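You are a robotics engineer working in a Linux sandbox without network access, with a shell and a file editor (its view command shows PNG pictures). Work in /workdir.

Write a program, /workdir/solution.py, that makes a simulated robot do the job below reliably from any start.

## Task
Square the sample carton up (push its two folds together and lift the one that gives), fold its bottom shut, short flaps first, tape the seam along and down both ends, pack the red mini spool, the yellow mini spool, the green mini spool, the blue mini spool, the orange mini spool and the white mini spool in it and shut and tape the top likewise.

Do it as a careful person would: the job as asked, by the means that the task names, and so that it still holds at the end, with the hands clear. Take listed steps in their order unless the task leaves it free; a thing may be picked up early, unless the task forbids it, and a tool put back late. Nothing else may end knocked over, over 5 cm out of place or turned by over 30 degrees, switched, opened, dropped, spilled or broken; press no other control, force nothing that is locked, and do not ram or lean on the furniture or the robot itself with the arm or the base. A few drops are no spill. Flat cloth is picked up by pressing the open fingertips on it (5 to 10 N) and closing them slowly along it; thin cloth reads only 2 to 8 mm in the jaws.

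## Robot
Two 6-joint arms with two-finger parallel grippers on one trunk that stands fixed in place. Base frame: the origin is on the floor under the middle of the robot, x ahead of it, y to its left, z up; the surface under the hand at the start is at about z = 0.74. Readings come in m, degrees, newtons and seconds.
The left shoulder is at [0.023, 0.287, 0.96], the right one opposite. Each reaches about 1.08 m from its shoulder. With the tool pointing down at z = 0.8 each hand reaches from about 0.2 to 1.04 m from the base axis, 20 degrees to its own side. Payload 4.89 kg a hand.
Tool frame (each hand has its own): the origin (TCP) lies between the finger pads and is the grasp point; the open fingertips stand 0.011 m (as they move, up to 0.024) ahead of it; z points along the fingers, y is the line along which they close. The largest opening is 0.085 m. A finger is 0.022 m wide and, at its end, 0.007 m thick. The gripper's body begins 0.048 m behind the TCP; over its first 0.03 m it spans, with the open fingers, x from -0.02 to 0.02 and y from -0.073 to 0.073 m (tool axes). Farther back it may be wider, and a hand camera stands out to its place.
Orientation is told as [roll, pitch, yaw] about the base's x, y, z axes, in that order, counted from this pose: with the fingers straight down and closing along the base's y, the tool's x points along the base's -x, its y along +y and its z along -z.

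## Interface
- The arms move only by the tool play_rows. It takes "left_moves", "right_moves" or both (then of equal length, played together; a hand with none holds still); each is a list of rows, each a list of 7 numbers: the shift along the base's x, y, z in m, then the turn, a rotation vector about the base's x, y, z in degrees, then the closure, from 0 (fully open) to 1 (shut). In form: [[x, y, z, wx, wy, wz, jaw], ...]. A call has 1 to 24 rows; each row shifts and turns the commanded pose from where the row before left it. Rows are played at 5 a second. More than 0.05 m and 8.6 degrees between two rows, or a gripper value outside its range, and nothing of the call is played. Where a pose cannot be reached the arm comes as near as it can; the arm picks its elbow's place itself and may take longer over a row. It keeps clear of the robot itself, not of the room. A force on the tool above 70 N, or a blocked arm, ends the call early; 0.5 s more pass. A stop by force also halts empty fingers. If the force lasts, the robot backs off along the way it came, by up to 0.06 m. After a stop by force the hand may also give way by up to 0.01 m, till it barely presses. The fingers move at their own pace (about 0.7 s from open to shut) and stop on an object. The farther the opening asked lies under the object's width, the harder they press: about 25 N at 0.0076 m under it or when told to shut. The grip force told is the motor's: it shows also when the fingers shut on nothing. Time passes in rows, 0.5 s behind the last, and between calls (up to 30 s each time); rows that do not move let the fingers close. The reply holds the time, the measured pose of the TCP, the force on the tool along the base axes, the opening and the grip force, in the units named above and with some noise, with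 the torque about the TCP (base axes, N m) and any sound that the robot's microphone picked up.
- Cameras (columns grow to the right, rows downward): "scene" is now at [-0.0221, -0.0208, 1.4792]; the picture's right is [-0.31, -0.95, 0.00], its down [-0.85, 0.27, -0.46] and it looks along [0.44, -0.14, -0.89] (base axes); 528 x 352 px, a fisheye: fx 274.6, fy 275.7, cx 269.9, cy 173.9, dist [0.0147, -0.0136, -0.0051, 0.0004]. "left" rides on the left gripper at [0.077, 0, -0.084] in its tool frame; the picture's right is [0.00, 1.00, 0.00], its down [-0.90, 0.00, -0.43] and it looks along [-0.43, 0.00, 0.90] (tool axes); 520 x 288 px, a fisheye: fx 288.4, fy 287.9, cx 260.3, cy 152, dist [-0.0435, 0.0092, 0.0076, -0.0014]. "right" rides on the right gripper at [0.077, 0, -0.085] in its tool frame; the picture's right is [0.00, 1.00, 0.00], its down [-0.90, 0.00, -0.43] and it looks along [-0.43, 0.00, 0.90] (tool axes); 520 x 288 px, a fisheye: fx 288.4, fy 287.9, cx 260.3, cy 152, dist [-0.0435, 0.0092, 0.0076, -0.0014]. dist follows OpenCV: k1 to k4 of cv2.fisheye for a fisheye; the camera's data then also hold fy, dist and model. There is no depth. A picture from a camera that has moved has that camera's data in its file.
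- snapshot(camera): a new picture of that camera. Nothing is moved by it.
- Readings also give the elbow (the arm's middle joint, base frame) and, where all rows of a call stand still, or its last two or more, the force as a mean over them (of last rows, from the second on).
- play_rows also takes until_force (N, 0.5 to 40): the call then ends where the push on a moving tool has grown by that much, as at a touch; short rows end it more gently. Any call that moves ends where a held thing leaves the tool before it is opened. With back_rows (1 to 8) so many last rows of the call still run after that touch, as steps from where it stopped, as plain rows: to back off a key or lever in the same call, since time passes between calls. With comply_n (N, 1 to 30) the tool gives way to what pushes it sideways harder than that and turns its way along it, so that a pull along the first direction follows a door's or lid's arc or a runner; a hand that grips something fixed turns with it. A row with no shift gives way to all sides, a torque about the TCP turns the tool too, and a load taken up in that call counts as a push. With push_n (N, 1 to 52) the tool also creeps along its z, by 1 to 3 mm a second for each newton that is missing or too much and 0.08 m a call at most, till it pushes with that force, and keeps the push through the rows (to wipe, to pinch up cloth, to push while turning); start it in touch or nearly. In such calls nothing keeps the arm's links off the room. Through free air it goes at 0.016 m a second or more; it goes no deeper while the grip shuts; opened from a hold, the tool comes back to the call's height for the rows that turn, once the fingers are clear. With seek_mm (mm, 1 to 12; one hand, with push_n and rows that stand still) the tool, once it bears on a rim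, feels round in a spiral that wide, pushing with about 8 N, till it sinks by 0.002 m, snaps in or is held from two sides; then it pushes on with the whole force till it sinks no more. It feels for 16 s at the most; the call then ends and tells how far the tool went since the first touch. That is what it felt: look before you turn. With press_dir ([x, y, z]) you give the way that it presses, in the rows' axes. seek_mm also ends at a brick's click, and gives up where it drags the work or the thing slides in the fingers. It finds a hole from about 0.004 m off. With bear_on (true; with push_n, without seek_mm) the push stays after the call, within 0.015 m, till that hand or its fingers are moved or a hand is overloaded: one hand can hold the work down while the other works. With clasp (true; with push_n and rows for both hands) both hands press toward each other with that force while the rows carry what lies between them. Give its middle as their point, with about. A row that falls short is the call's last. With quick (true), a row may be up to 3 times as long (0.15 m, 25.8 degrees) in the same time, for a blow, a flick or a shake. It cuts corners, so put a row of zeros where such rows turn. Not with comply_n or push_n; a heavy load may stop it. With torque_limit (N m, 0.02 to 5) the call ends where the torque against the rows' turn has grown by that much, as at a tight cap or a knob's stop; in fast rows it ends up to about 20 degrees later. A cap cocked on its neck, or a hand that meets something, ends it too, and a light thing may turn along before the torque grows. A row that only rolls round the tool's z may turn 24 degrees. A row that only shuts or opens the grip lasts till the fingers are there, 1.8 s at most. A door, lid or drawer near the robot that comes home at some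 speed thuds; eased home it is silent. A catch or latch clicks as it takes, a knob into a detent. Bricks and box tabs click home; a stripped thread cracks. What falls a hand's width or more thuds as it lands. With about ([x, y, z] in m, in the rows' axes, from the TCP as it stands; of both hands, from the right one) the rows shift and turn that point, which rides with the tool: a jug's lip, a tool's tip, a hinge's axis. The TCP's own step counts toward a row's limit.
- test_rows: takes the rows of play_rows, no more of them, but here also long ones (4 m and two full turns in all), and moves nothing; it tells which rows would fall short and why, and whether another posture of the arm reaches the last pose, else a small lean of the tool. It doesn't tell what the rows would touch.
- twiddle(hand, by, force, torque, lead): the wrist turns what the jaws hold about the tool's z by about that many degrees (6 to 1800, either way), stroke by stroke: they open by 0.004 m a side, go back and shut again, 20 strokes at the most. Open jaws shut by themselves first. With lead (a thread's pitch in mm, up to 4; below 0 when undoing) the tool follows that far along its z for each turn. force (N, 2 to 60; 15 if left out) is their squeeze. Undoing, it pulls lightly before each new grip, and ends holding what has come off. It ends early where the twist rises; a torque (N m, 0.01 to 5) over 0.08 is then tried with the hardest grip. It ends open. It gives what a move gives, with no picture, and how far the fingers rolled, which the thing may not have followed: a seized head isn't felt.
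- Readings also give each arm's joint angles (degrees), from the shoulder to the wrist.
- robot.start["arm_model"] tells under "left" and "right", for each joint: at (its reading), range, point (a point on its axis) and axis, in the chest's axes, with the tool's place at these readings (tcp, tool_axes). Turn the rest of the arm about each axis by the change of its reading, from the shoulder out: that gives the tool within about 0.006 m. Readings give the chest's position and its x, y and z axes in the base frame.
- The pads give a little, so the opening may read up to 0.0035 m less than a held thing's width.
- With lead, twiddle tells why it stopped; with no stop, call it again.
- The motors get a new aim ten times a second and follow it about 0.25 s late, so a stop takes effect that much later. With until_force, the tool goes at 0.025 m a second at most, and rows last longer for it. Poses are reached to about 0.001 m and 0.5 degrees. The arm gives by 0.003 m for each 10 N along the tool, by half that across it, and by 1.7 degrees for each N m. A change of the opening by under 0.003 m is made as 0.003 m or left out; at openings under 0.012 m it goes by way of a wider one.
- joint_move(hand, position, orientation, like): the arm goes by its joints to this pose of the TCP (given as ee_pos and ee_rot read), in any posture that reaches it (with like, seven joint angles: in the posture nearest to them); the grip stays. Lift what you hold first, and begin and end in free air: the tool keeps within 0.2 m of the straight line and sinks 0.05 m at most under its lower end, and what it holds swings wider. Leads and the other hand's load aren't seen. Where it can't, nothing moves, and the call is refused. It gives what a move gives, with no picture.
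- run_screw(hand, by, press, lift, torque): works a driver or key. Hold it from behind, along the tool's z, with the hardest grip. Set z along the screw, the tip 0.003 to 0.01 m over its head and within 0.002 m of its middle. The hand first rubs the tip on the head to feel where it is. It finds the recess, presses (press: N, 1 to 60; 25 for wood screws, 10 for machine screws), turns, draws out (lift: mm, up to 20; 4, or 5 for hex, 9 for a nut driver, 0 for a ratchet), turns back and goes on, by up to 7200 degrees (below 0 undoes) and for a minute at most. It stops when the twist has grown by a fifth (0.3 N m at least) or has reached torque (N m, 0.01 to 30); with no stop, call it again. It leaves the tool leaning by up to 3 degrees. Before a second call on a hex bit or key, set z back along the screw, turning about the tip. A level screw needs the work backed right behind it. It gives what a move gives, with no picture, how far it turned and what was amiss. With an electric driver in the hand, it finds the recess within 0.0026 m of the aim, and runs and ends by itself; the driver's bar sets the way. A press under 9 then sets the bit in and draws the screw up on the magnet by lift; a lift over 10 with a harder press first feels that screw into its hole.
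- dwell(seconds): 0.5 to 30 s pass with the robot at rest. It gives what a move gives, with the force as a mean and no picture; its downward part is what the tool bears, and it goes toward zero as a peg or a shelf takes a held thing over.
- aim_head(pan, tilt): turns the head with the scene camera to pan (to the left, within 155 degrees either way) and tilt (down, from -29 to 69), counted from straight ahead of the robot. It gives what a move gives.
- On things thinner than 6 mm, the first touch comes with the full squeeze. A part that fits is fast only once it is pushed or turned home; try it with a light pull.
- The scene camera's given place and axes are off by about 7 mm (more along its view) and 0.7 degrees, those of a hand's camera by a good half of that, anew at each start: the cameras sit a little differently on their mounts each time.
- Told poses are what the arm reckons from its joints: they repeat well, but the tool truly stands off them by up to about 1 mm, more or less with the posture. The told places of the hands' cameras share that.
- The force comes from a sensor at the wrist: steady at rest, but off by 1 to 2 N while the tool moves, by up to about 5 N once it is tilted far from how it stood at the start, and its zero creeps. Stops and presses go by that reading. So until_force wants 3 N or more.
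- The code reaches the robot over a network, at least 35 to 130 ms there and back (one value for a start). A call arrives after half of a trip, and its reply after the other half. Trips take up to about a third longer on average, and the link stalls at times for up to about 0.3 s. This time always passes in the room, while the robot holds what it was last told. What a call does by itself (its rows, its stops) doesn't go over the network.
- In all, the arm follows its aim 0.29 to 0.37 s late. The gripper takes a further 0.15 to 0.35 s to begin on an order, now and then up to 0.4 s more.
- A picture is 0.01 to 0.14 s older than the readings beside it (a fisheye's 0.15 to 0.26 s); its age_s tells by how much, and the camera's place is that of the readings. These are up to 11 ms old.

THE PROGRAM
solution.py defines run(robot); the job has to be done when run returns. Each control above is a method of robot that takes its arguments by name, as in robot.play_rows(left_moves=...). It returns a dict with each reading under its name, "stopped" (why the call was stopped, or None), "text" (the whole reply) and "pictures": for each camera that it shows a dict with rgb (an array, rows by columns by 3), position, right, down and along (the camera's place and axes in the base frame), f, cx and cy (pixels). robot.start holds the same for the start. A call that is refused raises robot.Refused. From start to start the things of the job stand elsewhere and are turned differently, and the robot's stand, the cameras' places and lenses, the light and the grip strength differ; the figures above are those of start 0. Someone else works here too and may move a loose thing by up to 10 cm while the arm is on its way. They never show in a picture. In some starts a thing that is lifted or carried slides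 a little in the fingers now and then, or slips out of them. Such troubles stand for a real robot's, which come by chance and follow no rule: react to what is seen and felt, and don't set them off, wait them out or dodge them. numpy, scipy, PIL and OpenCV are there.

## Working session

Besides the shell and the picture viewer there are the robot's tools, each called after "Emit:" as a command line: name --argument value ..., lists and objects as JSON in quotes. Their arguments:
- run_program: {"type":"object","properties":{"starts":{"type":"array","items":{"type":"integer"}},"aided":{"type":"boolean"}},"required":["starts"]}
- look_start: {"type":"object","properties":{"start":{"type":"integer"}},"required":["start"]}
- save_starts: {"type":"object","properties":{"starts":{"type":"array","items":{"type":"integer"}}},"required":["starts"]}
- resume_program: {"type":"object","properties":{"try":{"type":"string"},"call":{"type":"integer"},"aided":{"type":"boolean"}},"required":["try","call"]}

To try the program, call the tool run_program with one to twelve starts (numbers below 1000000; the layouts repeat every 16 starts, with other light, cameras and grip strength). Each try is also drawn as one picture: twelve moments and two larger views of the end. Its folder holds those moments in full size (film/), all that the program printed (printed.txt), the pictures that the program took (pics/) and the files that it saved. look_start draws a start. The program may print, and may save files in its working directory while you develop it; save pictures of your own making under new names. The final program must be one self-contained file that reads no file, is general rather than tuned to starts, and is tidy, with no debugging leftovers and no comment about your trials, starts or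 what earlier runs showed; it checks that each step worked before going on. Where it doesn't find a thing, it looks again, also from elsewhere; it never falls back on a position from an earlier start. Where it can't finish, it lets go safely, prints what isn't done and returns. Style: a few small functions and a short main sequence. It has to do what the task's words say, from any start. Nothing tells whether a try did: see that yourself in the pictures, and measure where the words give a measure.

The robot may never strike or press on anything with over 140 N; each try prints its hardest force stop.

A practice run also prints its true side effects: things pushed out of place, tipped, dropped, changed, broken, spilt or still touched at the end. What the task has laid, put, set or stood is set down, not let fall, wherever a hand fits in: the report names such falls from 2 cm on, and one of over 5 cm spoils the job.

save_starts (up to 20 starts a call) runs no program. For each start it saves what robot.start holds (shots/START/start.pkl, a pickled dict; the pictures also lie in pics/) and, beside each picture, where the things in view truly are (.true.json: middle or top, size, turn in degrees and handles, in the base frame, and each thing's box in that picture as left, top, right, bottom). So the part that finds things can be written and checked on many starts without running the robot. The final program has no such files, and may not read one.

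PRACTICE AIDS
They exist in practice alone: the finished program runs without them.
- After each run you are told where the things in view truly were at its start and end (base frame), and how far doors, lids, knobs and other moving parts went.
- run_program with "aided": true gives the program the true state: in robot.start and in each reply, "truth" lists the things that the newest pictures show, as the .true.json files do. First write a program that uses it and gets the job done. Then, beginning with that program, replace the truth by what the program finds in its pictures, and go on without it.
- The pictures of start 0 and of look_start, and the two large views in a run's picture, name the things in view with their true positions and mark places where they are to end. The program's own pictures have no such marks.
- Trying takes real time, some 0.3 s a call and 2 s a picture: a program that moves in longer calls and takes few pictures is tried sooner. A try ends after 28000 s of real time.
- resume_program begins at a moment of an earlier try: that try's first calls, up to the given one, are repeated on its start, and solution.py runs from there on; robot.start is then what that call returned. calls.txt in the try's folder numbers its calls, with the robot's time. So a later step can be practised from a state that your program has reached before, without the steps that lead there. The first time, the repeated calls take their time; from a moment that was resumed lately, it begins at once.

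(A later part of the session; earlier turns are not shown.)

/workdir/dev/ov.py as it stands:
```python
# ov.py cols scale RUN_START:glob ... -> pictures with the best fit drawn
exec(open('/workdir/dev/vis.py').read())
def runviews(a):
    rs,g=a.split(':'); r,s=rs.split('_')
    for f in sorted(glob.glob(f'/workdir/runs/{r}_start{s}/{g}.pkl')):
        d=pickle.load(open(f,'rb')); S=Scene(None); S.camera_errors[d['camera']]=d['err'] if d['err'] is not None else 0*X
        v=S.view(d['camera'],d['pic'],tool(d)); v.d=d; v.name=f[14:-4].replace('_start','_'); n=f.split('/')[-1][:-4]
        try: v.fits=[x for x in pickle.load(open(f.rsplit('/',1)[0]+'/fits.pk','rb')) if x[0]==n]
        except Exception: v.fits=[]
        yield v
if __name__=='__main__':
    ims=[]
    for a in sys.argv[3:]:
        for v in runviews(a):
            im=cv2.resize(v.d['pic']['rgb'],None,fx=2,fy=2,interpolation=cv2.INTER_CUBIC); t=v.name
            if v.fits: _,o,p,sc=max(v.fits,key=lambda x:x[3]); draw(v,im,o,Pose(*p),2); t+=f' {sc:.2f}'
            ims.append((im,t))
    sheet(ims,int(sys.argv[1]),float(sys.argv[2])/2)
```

```bash
cd /workdir && cat src/40_main.py; cat dev/mc.py; cat dev/t10.py; cat dev/stub.py
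```

```text
# ---------------------------------------------------------------- the job's steps

def look_round(arms, scene):
    """Finds the things and chooses where the carton is turned over and where it is packed."""
    scene.find_everything()
    x = np.clip(scene.table.at((0.11, -0.5, 0))[0], 0.66, 0.77)
    y = np.clip(scene.carton.p[1] - 0.06, -0.24, -0.06)
    shoulder = MIRROR["left"] @ SHOULDER
    scene.work = level((x, y), TABLE, -45 * y)
    scene.packing = level((x, max(y, shoulder[1] - np.sqrt(0.86 ** 2 - (x - shoulder[0]) ** 2))), TABLE)
    lacking = scene.carton.local(scene.gun.at(HUB))[1] + LENGTH + 2 * WIDTH + 0.1
    scene.gun_home, scene.gun_rest = scene.gun, scene.gun.shift(-Y * (lacking + 0.03) * (lacking > 0))


def make_room(arms, scene):
    """Sets the spools and the gun aside, as far as they are in the way."""
    for colour in COLOURS:
        place = scene.spool(colour)
        if in_the_way(scene, place) or not choose_hold(scene, colour, [place], leans=(PACKING_LEAN, 25)):
            set_spool_aside(arms, scene, colour)
    if not scene.gun or apart(scene.gun.p, scene.gun_rest.p) > 0.02:
        take_gun(arms, scene)
        return_gun(arms, scene, scene.gun_rest)


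def square_up(arms, scene):
    def angle():
        return TUBES.get(scene.find_carton(), 90)

    if angle() < 70:
        open_tube(arms, scene.carton, TUBES[scene.form])
        if angle() < 70:
            raise Trouble("the carton is not square")


def tip_over(arms, scene, form, heading=0):
    """Tips the carton into its next form, which has this heading at the place of work."""
    if scene.form in TUBES:
        middle = scene.carton.at((scene.form.low + scene.form.high) / 2)
        clasp = scene.carton._replace(p=middle), LENGTH + CARD, RIM, WIDTH + CARD
    elif scene.form is UPTURNED:
        clasp = scene.carton.spin(-90), WIDTH + CARD, LENGTH + CARD, RIM
    else:
        clasp = scene.carton, WIDTH + CARD, LID, LENGTH + CARD
    scene.expect(form, scene.work.spin(heading))
    quarter_turn(arms, clasp[0], scene.work.shift(Z * form.height), *clasp[1:])
    if scene.find_carton() is not form:
        raise Trouble("the carton did not turn over")


def bring_to(arms, scene, place):
    """Gets the open carton to a place, with its seam turned as folding and taping need it."""
    def there():
        return apart(scene.carton.p, place.p) < 0.03 and abs(scene.carton.heading - HEADING) < 6

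    if not there():
        target = level(place.p, scene.carton.p[2], HEADING)
        scene.expect(scene.form, target)
        slide_by_flap(arms, scene.carton, target)
        scene.find_carton()
        if not there():
            raise Trouble("the carton did not follow the hand")


def stand_up(arms, scene):
    square_up(arms, scene)
    if scene.form in TUBES:
        tip_over(arms, scene, OPEN_ENDED)


def fold_shut(arms, scene):
    shut, place = (UPTURNED, scene.work) if scene.find_carton() is OPEN_ENDED else (SHUT, scene.packing)
    bring_to(arms, scene, place)
    fold_short_flaps(arms, scene.carton)
    fold_long_flaps(arms, scene.carton)
    scene.form = shut


def tape(arms, scene):
    shut = scene.find_carton()
    take_gun(arms, scene)
    grasp = GUN_GRASP if scene.just_taped else tape_seam(arms, scene)
    scene.just_taped = True
    arms.park("left")
    return_gun(arms, scene, scene.gun_home if shut is SHUT else scene.gun_rest, grasp)
    scene.just_taped = False
    scene.find_carton()
    scene.check_tape()


def turn_upright(arms, scene):
    if scene.find_carton() is UPTURNED:
        tip_over(arms, scene, ON_END)
    if scene.form is ON_END:
        tip_over(arms, scene, UPRIGHT, 90)


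def pack(arms, scene, colour):
    scene.find_carton()
    bring_to(arms, scene, scene.packing)
    covered = scene.new_in_carton()
    if covered is None or colour in scene.spools:
        if not choose_hold(scene, colour, [scene.spool(colour)]):
            set_spool_aside(arms, scene, colour)
        take_spool(arms, scene, colour, *choose_hold(scene, colour, [scene.spool(colour)]))
        put_in_slot(arms, scene)
        scene.find_carton()
        if scene.new_in_carton() is None:
            raise Trouble(f"the {colour} spool is not in the carton")
    else:                                 # it has slipped from the fingers into the carton
        for slot in scene.slots:
            if np.sum(apart(covered, slot) < 0.034) > 25:
                slot[2] += 2 * SPOOL_RADIUS
    scene.packed.append(colour)


STEPS = {"find the things": look_round, "make room": make_room,
         "square the carton up": square_up, "stand it bottom up": stand_up,
         "fold the bottom shut": fold_shut, "tape the bottom": tape, "turn it upright": turn_upright,
         **{f"pack the {colour} spool": partial(pack, colour=colour) for colour in COLOURS},
         "fold the top shut": fold_shut, "tape the top": tape}


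def let_go(arms, scene):
    """Draws the hands back, except one that keeps the flaps shut, and puts back what is carried."""
    arms.held = arms.held if arms.held and arms.held.home else None
    carrier = arms.held and arms.held.hand
    free = [hand for hand in HANDS[arms.on_lid:] if hand != carrier]
    for hand in free:
        arms.rebase(hand)
        arms.grip(hand, np.clip(arms.measured(hand).opening + 0.008, 0.03, OPEN))
        arms.go(**{hand: within_reach(hand, arms.goal[hand].back(0.05))}, step=0.015)
    arms.park(*free)
    if carrier:
        arms.check_hold()
        arms.set_down(carrier, arms.held.home, scene.clear_height)


def attempt(step, arms, scene, tries):
    """Whether a step worked within so many tries."""
    for _ in range(tries):
        try:
            step(arms, scene)
            return True
        except (Trouble, arms.robot.Refused) as trouble:
            print("Trouble:", trouble)
            if step is not let_go:
                attempt(let_go, arms, scene, 2)
    return False


def run(robot):
    arms = Arms(robot)
    scene = Scene(arms)
    to_do = list(STEPS)
    while to_do and attempt(STEPS[to_do[0]], arms, scene, 7):
        to_do.pop(0)
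    if to_do:
        arms.on_lid = False
        attempt(let_go, arms, scene, 2)
        print("Not done:", "; ".join(to_do))
exec(open('/workdir/dev/st.py').read())
import collections,time
R=[r for r,_ in GUN_RESTS]; names=['lying','over','stand','back','belly']
def nm(g): return names[int(np.argmax([g.R[2]@r.R[2] for r in R]))]
class A:
    def travel(s,**k): pass
    def press(s,*a): pass
    def shift(s,h,way,**k):
        if way[2]==0:
            if abs(W['g'].R[2,2])<.5: raise Trouble('edge drag')
            W['g']=W['g'].shift(way); W['log']+='d'
def move_gun(arms,scene,path):
    W['g']=path[-1].carry(path[0].relate(W['g'])); W['log']+=nm(W['g'])[0].upper()
    if not reaches('right',path[0].back(.07),path[-1].back(.07)): W['log']+='!'
W={}; rng=np.random.default_rng(0)
for run,t in (('060_145',320),('053_116',255),('054_126',835),('060_146',60)):
    _,s=state(run,t); s.find_gun=lambda:W['g']
    for n,r in zip(names,R):
        C=collections.Counter(); bad=[]; t0=time.time()
        while sum(C.values())<int(sys.argv[1]):
            p=s.work.p+vec(rng.uniform(0,.42),rng.uniform(-.5,-.02),0); h=rng.uniform(-180,180); g=level(p,TABLE,h).carry(r)
            if s.carton_gap(g.at(GUN_CORNERS)*(1,1,0)+Z*TABLE).min()<.005 or s.carton_gap(p)<.04: continue
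            W.update(g=g,log='')
            try: locate_gun(A(),s); C[W['log']]+=1
            except Trouble as e: C['FAIL']+=1; bad.append(f"{p[0]:.2f},{p[1]:.2f},{h:.0f}:{W['log']}:{str(e)[-5:]}")
        print(run,n,f'{time.time()-t0:.0f}s',dict(C),*bad[:5],flush=True)
def test(robot):
    "resumes the job at the step that was running"
    a, s = resumed(robot); src = open('log.txt').read().split('state from ')[1].split()[0]
    steps = [n for n, t in re.findall(r'## (.*) (\S+)', open(src.replace('state.pk', 'log.txt')).read()) if float(t) <= a.reply['clock'] + .05]
    todo = list(STEPS)[list(STEPS).index(steps[-1]):]
    while todo and attempt(STEPS[todo[0]], a, s, 6): todo.pop(0)
    print('left to do', todo)

# ======== dev only
import pickle, glob, sys
np.set_printoptions(precision=4, suppress=True, linewidth=200)
_log = open('log.txt', 'w')
def log(*a): print(*a, file=_log, flush=True)
def _short(n): return ''.join(w[0] if w not in('back','bottom') else {'back':'K','bottom':'b'}[w] for w in n.replace('sample carton ','').split())
def tr(t):
    o=[]; T={x['name']:x for x in t or []}
    for x in sorted(t or [],key=lambda x:x['name'][::-1]):
        if 'now' in x:
            if _short(x['name']) not in('Kw','rw') and abs(x['now'])>1.5: o.append(f"{_short(x['name'])}={x['now']:.0f}")
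        elif x['name'] in('sample carton','red tape gun'): o.append(f"{x['name'][-3:]}{x.get('handles',[x['centre']])[0] if 'gun' in x['name'] else x['centre']} y{x['yaw']:.0f} t{x['tilt']}")
        elif x['name']=='mini spool' and x['tilt']>5: o.append(f"SPOOL{x['centre']} t{x['tilt']}")
    if 'sample carton' in T and 'sample carton back wall' in T: o.append(f"mid{(vec(*T['sample carton']['centre'])+T['sample carton back wall']['centre'])/2}")
    return ' '.join(o)
_go, _play, _fit = Arms.go, Arms.play, fit
HIST = {}; COUNT = [0]; CUR = {}; FITS = []
FORMS = [*TUBES, OPEN_ENDED, UPTURNED, UPRIGHT, SHUT, ON_END]
def _plain(v): return ('P', *v) if isinstance(v, Pose) else ('F', FORMS.index(v)) if isinstance(v, Form) else {k: _plain(x) for k, x in v.items()} if isinstance(v, dict) else [_plain(x) for x in v] if isinstance(v, (list, tuple)) else v
def _rich(v): return (Pose(*v[1:]) if v[0] == 'P' else FORMS[v[1]]) if isinstance(v, tuple) else {k: _rich(x) for k, x in v.items()} if isinstance(v, dict) else [_rich(x) for x in v] if isinstance(v, list) else v
def _save(s):
    HIST[s.reply['clock']] = _plain([{k: v for k, v in vars(o).items() if k not in ('arms', 'robot', 'reply', 'carton_view')} for o in (s, CUR['scene'])]); pickle.dump(HIST, open('state.pk', 'wb'))
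def go(s, left=None, right=None, **k):
    n = len(s.sounds); f = sys._getframe(1); via = ''
    while f.f_code.co_name in ('go', 'shift', 'grip', 'travel', 'press', 'park', 'stay_near', 'release'): via = f.f_code.co_name; f = f.f_back
    try: _go(s, left, right, **k)
    finally:
        o = f"{s.reply['clock']:.1f} {f.f_code.co_name[:9]}.{via[:2]}"
        for h, p in zip(HANDS, (left, right)):
            if p is not None: m = s.measured(h); o += f" {h[0]}{np.round(m.p*1000).astype(int)} e{np.round((m.p-s.goal[h].p)*1000).astype(int)} F{np.round(s.force(h)).astype(int)} o{m.opening*1000:.0f}"
        log(re.sub(r'\[ +', '[', re.sub(' +', ' ', o)), s.sounds[n:]); _save(s)
def play(s, rows):
    try: return _play(s, rows)
    finally:
        if s.reply['stopped']: log('  ! stopped', s.reply['clock'], s.reply['stopped'])
        if 'thud' in s.reply['text']: log('  ! thud', s.reply['clock'])
def picture(s, camera, name=None):
    _wait(s, .5); r = s.robot.snapshot(camera=camera); p = r['pictures'][camera]; s.truth = r.get('truth'); COUNT[0] += 1; f = sys._getframe(1)
    while f.f_code.co_name in ('view', 'look_at'): f = f.f_back
    name = CUR['pic'] = name or f"p{COUNT[0]:03d}_{f.f_code.co_name}"
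    log('  #', name, tr(s.truth)); pickle.dump({'pic': p, 'truth': s.truth, 'camera': camera, 'err': CUR['scene'].camera_errors.get(camera), 'reply': {k: v for k, v in s.reply.items() if k != 'pictures'}}, open(name + '.pkl', 'wb')); return p
def fit(views, outline, pose, *a, **k):
    p, sc = _fit(views, outline, pose, *a, **k); nm = next((TUBES.get(f, 'box') for f in FORMS if f.outlines[0] is outline), '')
    FITS.append((CUR['pic'], outline, tuple(p), sc)); pickle.dump(FITS, open('fits.pk', 'wb'))
    log(f'    fit {nm} {p.p} h{p.heading:.1f} d{np.round(pose.local(p.p)*1000).astype(int)}{turn_between(np.eye(3), pose.R.T @ p.R).round(1)} s{sc:.2f}'); return p, sc
_wait = Arms.wait
def wait(s, t): _wait(s, t); _save(s)
Arms.go, Arms.picture, Arms.play, Arms.wait = go, picture, play, wait
def resumed(robot, src=''):
    a = Arms(robot); s = CUR['scene'] = Scene(a)
    if a.reply['clock'] > 0:
        for f in sorted(glob.glob(f'/workdir/runs/{src}*/state.pk'))[::-1]:
            try: d = pickle.load(open(f, 'rb'))
            except Exception: continue
            k = min(d, key=lambda k: abs(k - a.reply['clock'])); A, S = _rich(d[k])
            if abs(k - a.reply['clock']) < .11 and np.linalg.norm(A['told']['right'].p - a.told['right'].p) < .03:
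                vars(a).update(A); vars(s).update(S); a.held = a.held and Load(*a.held); log('state from', f); break
    return a, s
def _logged(name, step):
    def f(a, s):
        CUR['scene'] = s; _save(a); log('##', name, a.reply['clock'])
        try: return step(a, s)
        except Exception as e: log('  !!', a.reply['clock'], repr(e)); raise
    return f
for _n in STEPS: STEPS[_n] = _logged(_n, STEPS[_n])
def inspect(a, s):
    a.park('right')
    for hand, hd in (('left', -20), ('right', 135)):
        try: s.look_at(hand, s.carton.at((0, .05 if hand == 'left' else -.05, .03)), .33, hd, range(35, 0, -5)); a.park(hand)
        except Trouble as e: log('inspect', e)
_run = run
def run(robot):
    import traceback
    try: test(robot)
    except Exception: log(traceback.format_exc()); print('EXC')
```

```bash
cd /workdir; cat dev/st.py; cat dev/gs.py; python3 dev/gs.py 042 043 052 053 054 060 | cut -c1-260
```

```text
exec(open('/workdir/dev/ov.py').read().split("if __name__")[0])
FORMS = [*TUBES, OPEN_ENDED, UPTURNED, UPRIGHT, SHUT, ON_END]
def _rich(v): return (Pose(*v[1:]) if v[0] == 'P' else FORMS[v[1]]) if isinstance(v, tuple) else {k: _rich(x) for k, x in v.items()} if isinstance(v, dict) else [_rich(x) for x in v] if isinstance(v, list) else v
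def state(run,t):
    r,s=run.split('_'); d=pickle.load(open(f'/workdir/runs/{r}_start{s}/state.pk','rb')); A,S=_rich(d[min(d,key=lambda k:abs(k-t))]); sc=Scene(None); vars(sc).update(S); return A,sc
def links(hand,pose):
    q=joints_for(hand,pose); M=MIRROR[hand]; Rz=turn(Z,q[0])
    elbow=M@(SHOULDER+Rz@turn(Y,q[1])@Z*UPPER_ARM); fe=forearm_end(hand,pose); w2=fe+M@Rz@Y*WRIST_OFFSET; w3=pose.p-pose.R[:,2]*HAND
    return q,elbow,fe,w2,w3
# gun slips: where they happened and how the gun came to rest
exec(open('/workdir/dev/st.py').read())
names=['lying','over','stand','back','belly']
for d in sorted(sum((glob.glob(f'/workdir/runs/{r}_*') for r in sys.argv[1:]),[])):
    L=open(d+'/log.txt').read().split('\n'); F=pickle.load(open(d+'/fits.pk','rb')); run=d[-12:].replace('start','')
    for i,l in enumerate(L):
        if '!!' in l and ('right hand lost' in l or 'sit well' in l):
            t=float(l.split()[1]); _,s=state(run,t); prev=[x for x in L[:i] if re.match(r'\d',x) and ' r[' in x][-1]; step=[x for x in L[:i] if x.startswith('##')][-1]
            o=[]
            for x in L[i:]:
                if 'take_gun.sh' in x: break
                m=re.search(r'# (p\d+_find_gun)',x)
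                if m:
                    f=[y for y in F if y[0]==m[1]]; n=f'p{int(m[1][1:4])-1:03d}_find_gun'
                    if f and any(n in y for y in L) and not any(y[0]==n for y in F):
                        k=int(np.argmax([y[3] for y in f])); P=Pose(*f[k][2]); o.append(f'{names[k]}({P.p[0]:.2f},{P.p[1]:.2f},{P.heading:.0f})s{f[k][3]:.2f}')
            print(run,step[3:].split()[-2],' '.join(prev.split()[1:5]),f'edge{s.table.p[:2].round(2)}',*o[:4])
/042_34 top tape_seam.tr r[894 -300 977] edge[0.58 0.33]
/042_39 top tape_seam.tr r[930 -262 976] edge[0.62 0.33]Traceback (most recent call last):
  File "/workdir/dev/gs.py", line 8, in <module>
    t=float(l.split()[1]); _,s=state(run,t); prev=[x for x in L[:i] if re.match(r'\d',x) and ' r[' in x][-1]; step=[x for x in L[:i] if x.startswith('##')][-1]
                               ~~~~~^^^^^^^
  File "<string>", line 5, in state
EOFError: Ran out of input
```

```bash
cd /workdir && time python3 dev/mc.py 12 | cut -c1-330
```

```text
060_145 lying 2s {'dL': 4, 'L': 3, 'ddL': 2, 'LL': 1, 'FAIL': 1, '': 1} 1.15,-0.37,54::reach
060_145 over 5s {'dOSL': 2, 'OSL': 2, 'SL': 1, 'ddO!SL': 1, 'dSL': 1, 'ddSL': 1, 'FAIL': 2, 'ddOSL': 2} 1.13,-0.24,-175::reach 1.10,-0.23,165::reach
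060_145 stand 2s {'FAIL': 4, 'S': 3, 'SL': 2, 'SSL': 2, 'L': 1} 1.06,-0.45,154:: drag 1.14,-0.52,19:: drag 0.99,-0.29,-128:: drag 1.14,-0.64,131:: drag
060_145 back 2s {'S!': 1, 'FAIL': 10, 'BS': 1} 1.11,-0.46,-56:: drag 1.16,-0.55,-114::reach 1.11,-0.31,60:: drag 1.14,-0.26,89:: drag 1.10,-0.58,-129:: drag
060_145 belly 3s {'FAIL': 11, 'SL': 1} 0.77,-0.46,88:: drag 0.81,-0.51,-157:B!: drag 1.04,-0.66,-38:: drag 1.11,-0.47,149:: drag 1.06,-0.26,-134:: drag
053_116 lying 2s {'dL': 6, 'L': 4, 'dLL': 1, 'L!L!': 1}
053_116 over 3s {'OSL': 7, 'dOSL': 3, 'SL': 2}
053_116 stand 1s {'L': 4, '': 1, 'S': 2, 'S!': 3, 'SL!': 2}
053_116 back 2s {'FAIL': 6, 'S': 2, 'BS': 4} 1.01,-0.37,69:: drag 1.04,-0.33,-116:: drag 0.97,-0.69,-27:: drag 0.96,-0.26,27:: drag 1.03,-0.43,-52:: drag
053_116 belly 4s {'FAIL': 12} 0.95,-0.45,84:: drag 0.88,-0.51,-77:B: drag 0.88,-0.33,-5:: drag 0.86,-0.61,-124:: drag 0.96,-0.32,64:: drag
054_126 lying 2s {'L': 4, 'dL': 3, 'ddL': 1, 'dddL': 1, 'LL!': 1, '': 2}
054_126 over 3s {'dOSSL': 1, 'dOSL': 3, 'OSL': 2, 'SL': 5, 'SSL': 1}
054_126 stand 1s {'SL': 1, 'L': 4, 'S': 6, 'SSL': 1}
054_126 back 1s {'S': 6, 'BS': 4, 'S!': 1, 'FAIL': 1} 1.05,-0.62,-91:: drag
054_126 belly 4s {'FAIL': 12} 1.09,-0.25,-153:: drag 0.74,-0.53,-36:B: drag 1.14,-0.64,101::reach 0.94,-0.61,-48:B: drag 0.90,-0.56,-74:B: drag
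060_146 lying 3s {'dL': 4, 'dLL': 2, 'L': 2, 'dddLL': 1, 'FAIL': 2, 'ddLL': 1} 0.85,-0.66,94:dddddddd:right 1.05,-0.67,89:dddddddd:right
060_146 over 3s {'S!L!': 1, 'dSL': 2, 'SL': 1, 'OSL': 2, 'dOSL!': 1, 'SL!': 3, 'dOSL': 1, 'ddOSL': 1}
060_146 stand 1s {'SS': 1, 'S': 6, 'SL!': 1, 'FAIL': 3, 'SL': 1} 1.07,-0.38,-2:: drag 0.95,-0.50,-113:: drag 1.04,-0.37,-92:: drag
060_146 back 1s {'BSS!': 4, 'FAIL': 3, 'S!L': 2, 'S': 3} 1.09,-0.48,152:: drag 1.07,-0.60,-26:: drag 0.93,-0.57,-16:: drag
060_146 belly 2s {'FAIL': 12} 0.93,-0.68,51:: drag 1.09,-0.44,-99:: drag 0.98,-0.56,148:: drag 0.96,-0.57,22:: drag 0.72,-0.56,-121:: drag
real	0m47.094s
user	0m46.630s
sys	0m0.088s
```

```bash
cd /workdir; python3 dev/gs.py 052 053 054 060 | cut -c1-260
```

```text
052_103 top tape_seam. r[942 -246 977] edge[0.63 0.33] lying(0.82,-0.60,5)s0.52
052_107 top set_down.tr r[795 -605 924] edge[0.63 0.33] over(0.92,-0.79,30)s0.48 lying(0.83,-0.68,-12)s0.57
052_108 bottom tape_seam.tr r[741 -658 838] edge[0.58 0.33] lying(0.75,-0.69,-9)s0.56
053_108 bottom tape_seam.tr r[844 -627 961] edge[0.58 0.33] back(0.85,-0.48,83)s0.43 stand(0.74,-0.63,19)s0.51
053_116 bottom tape_seam.tr r[759 -614 919] edge[0.48 0.33] lying(0.87,-0.57,120)s0.52 lying(0.73,-0.64,1)s0.56
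053_116 top tape_seam.tr r[681 -604 851] edge[0.48 0.33] lying(0.74,-0.65,41)s0.55 lying(0.72,-0.64,-1)s0.57
053_117 bottom tape_seam. r[882 -301 1059] edge[0.48 0.43] lying(0.73,-0.61,12)s0.51
054_126 top tape_seam. r[929 -260 975] edge[0.63 0.38] lying(0.93,-0.14,-130)s0.54 lying(0.93,-0.14,-129)s0.54 lying(0.93,-0.14,-129)s0.53
054_128 bottom tape_seam.tr r[899 -627 968] edge[0.63 0.23] lying(0.88,-0.43,177)s0.54 lying(0.82,-0.65,-1)s0.55
060_139 top tape_seam. r[928 -305 976] edge[0.63 0.33] back(0.94,-0.28,96)s0.43 stand(0.72,-1.02,-30)s0.21 back(0.97,-0.27,103)s0.39 over(0.95,-0.37,175)s0.48
060_139 top fetch_gun. r[893 -295 1056] edge[0.63 0.33] stand(0.72,-1.02,-30)s0.21 back(0.97,-0.27,103)s0.39 over(0.95,-0.37,175)s0.48 lying(0.81,-0.65,0)s0.54
060_140 bottom tape_seam. r[902 -393 1061] edge[0.58 0.33] back(1.06,-0.51,50)s0.46 over(1.01,-0.54,142)s0.46 stand(0.85,-0.76,-50)s0.22 over(0.87,-0.62,142)s0.42
060_145 bottom tape_seam. r[954 -347 1062] edge[0.63 0.38] back(1.18,-0.43,57)s0.31 back(1.17,-0.44,42)s0.36 back(1.16,-0.43,33)s0.42 back(1.16,-0.43,31)s0.42
060_146 room take_gun.sh r[726 -637 819] edge[0.58 0.33] lying(0.76,-0.63,9)s0.55
```

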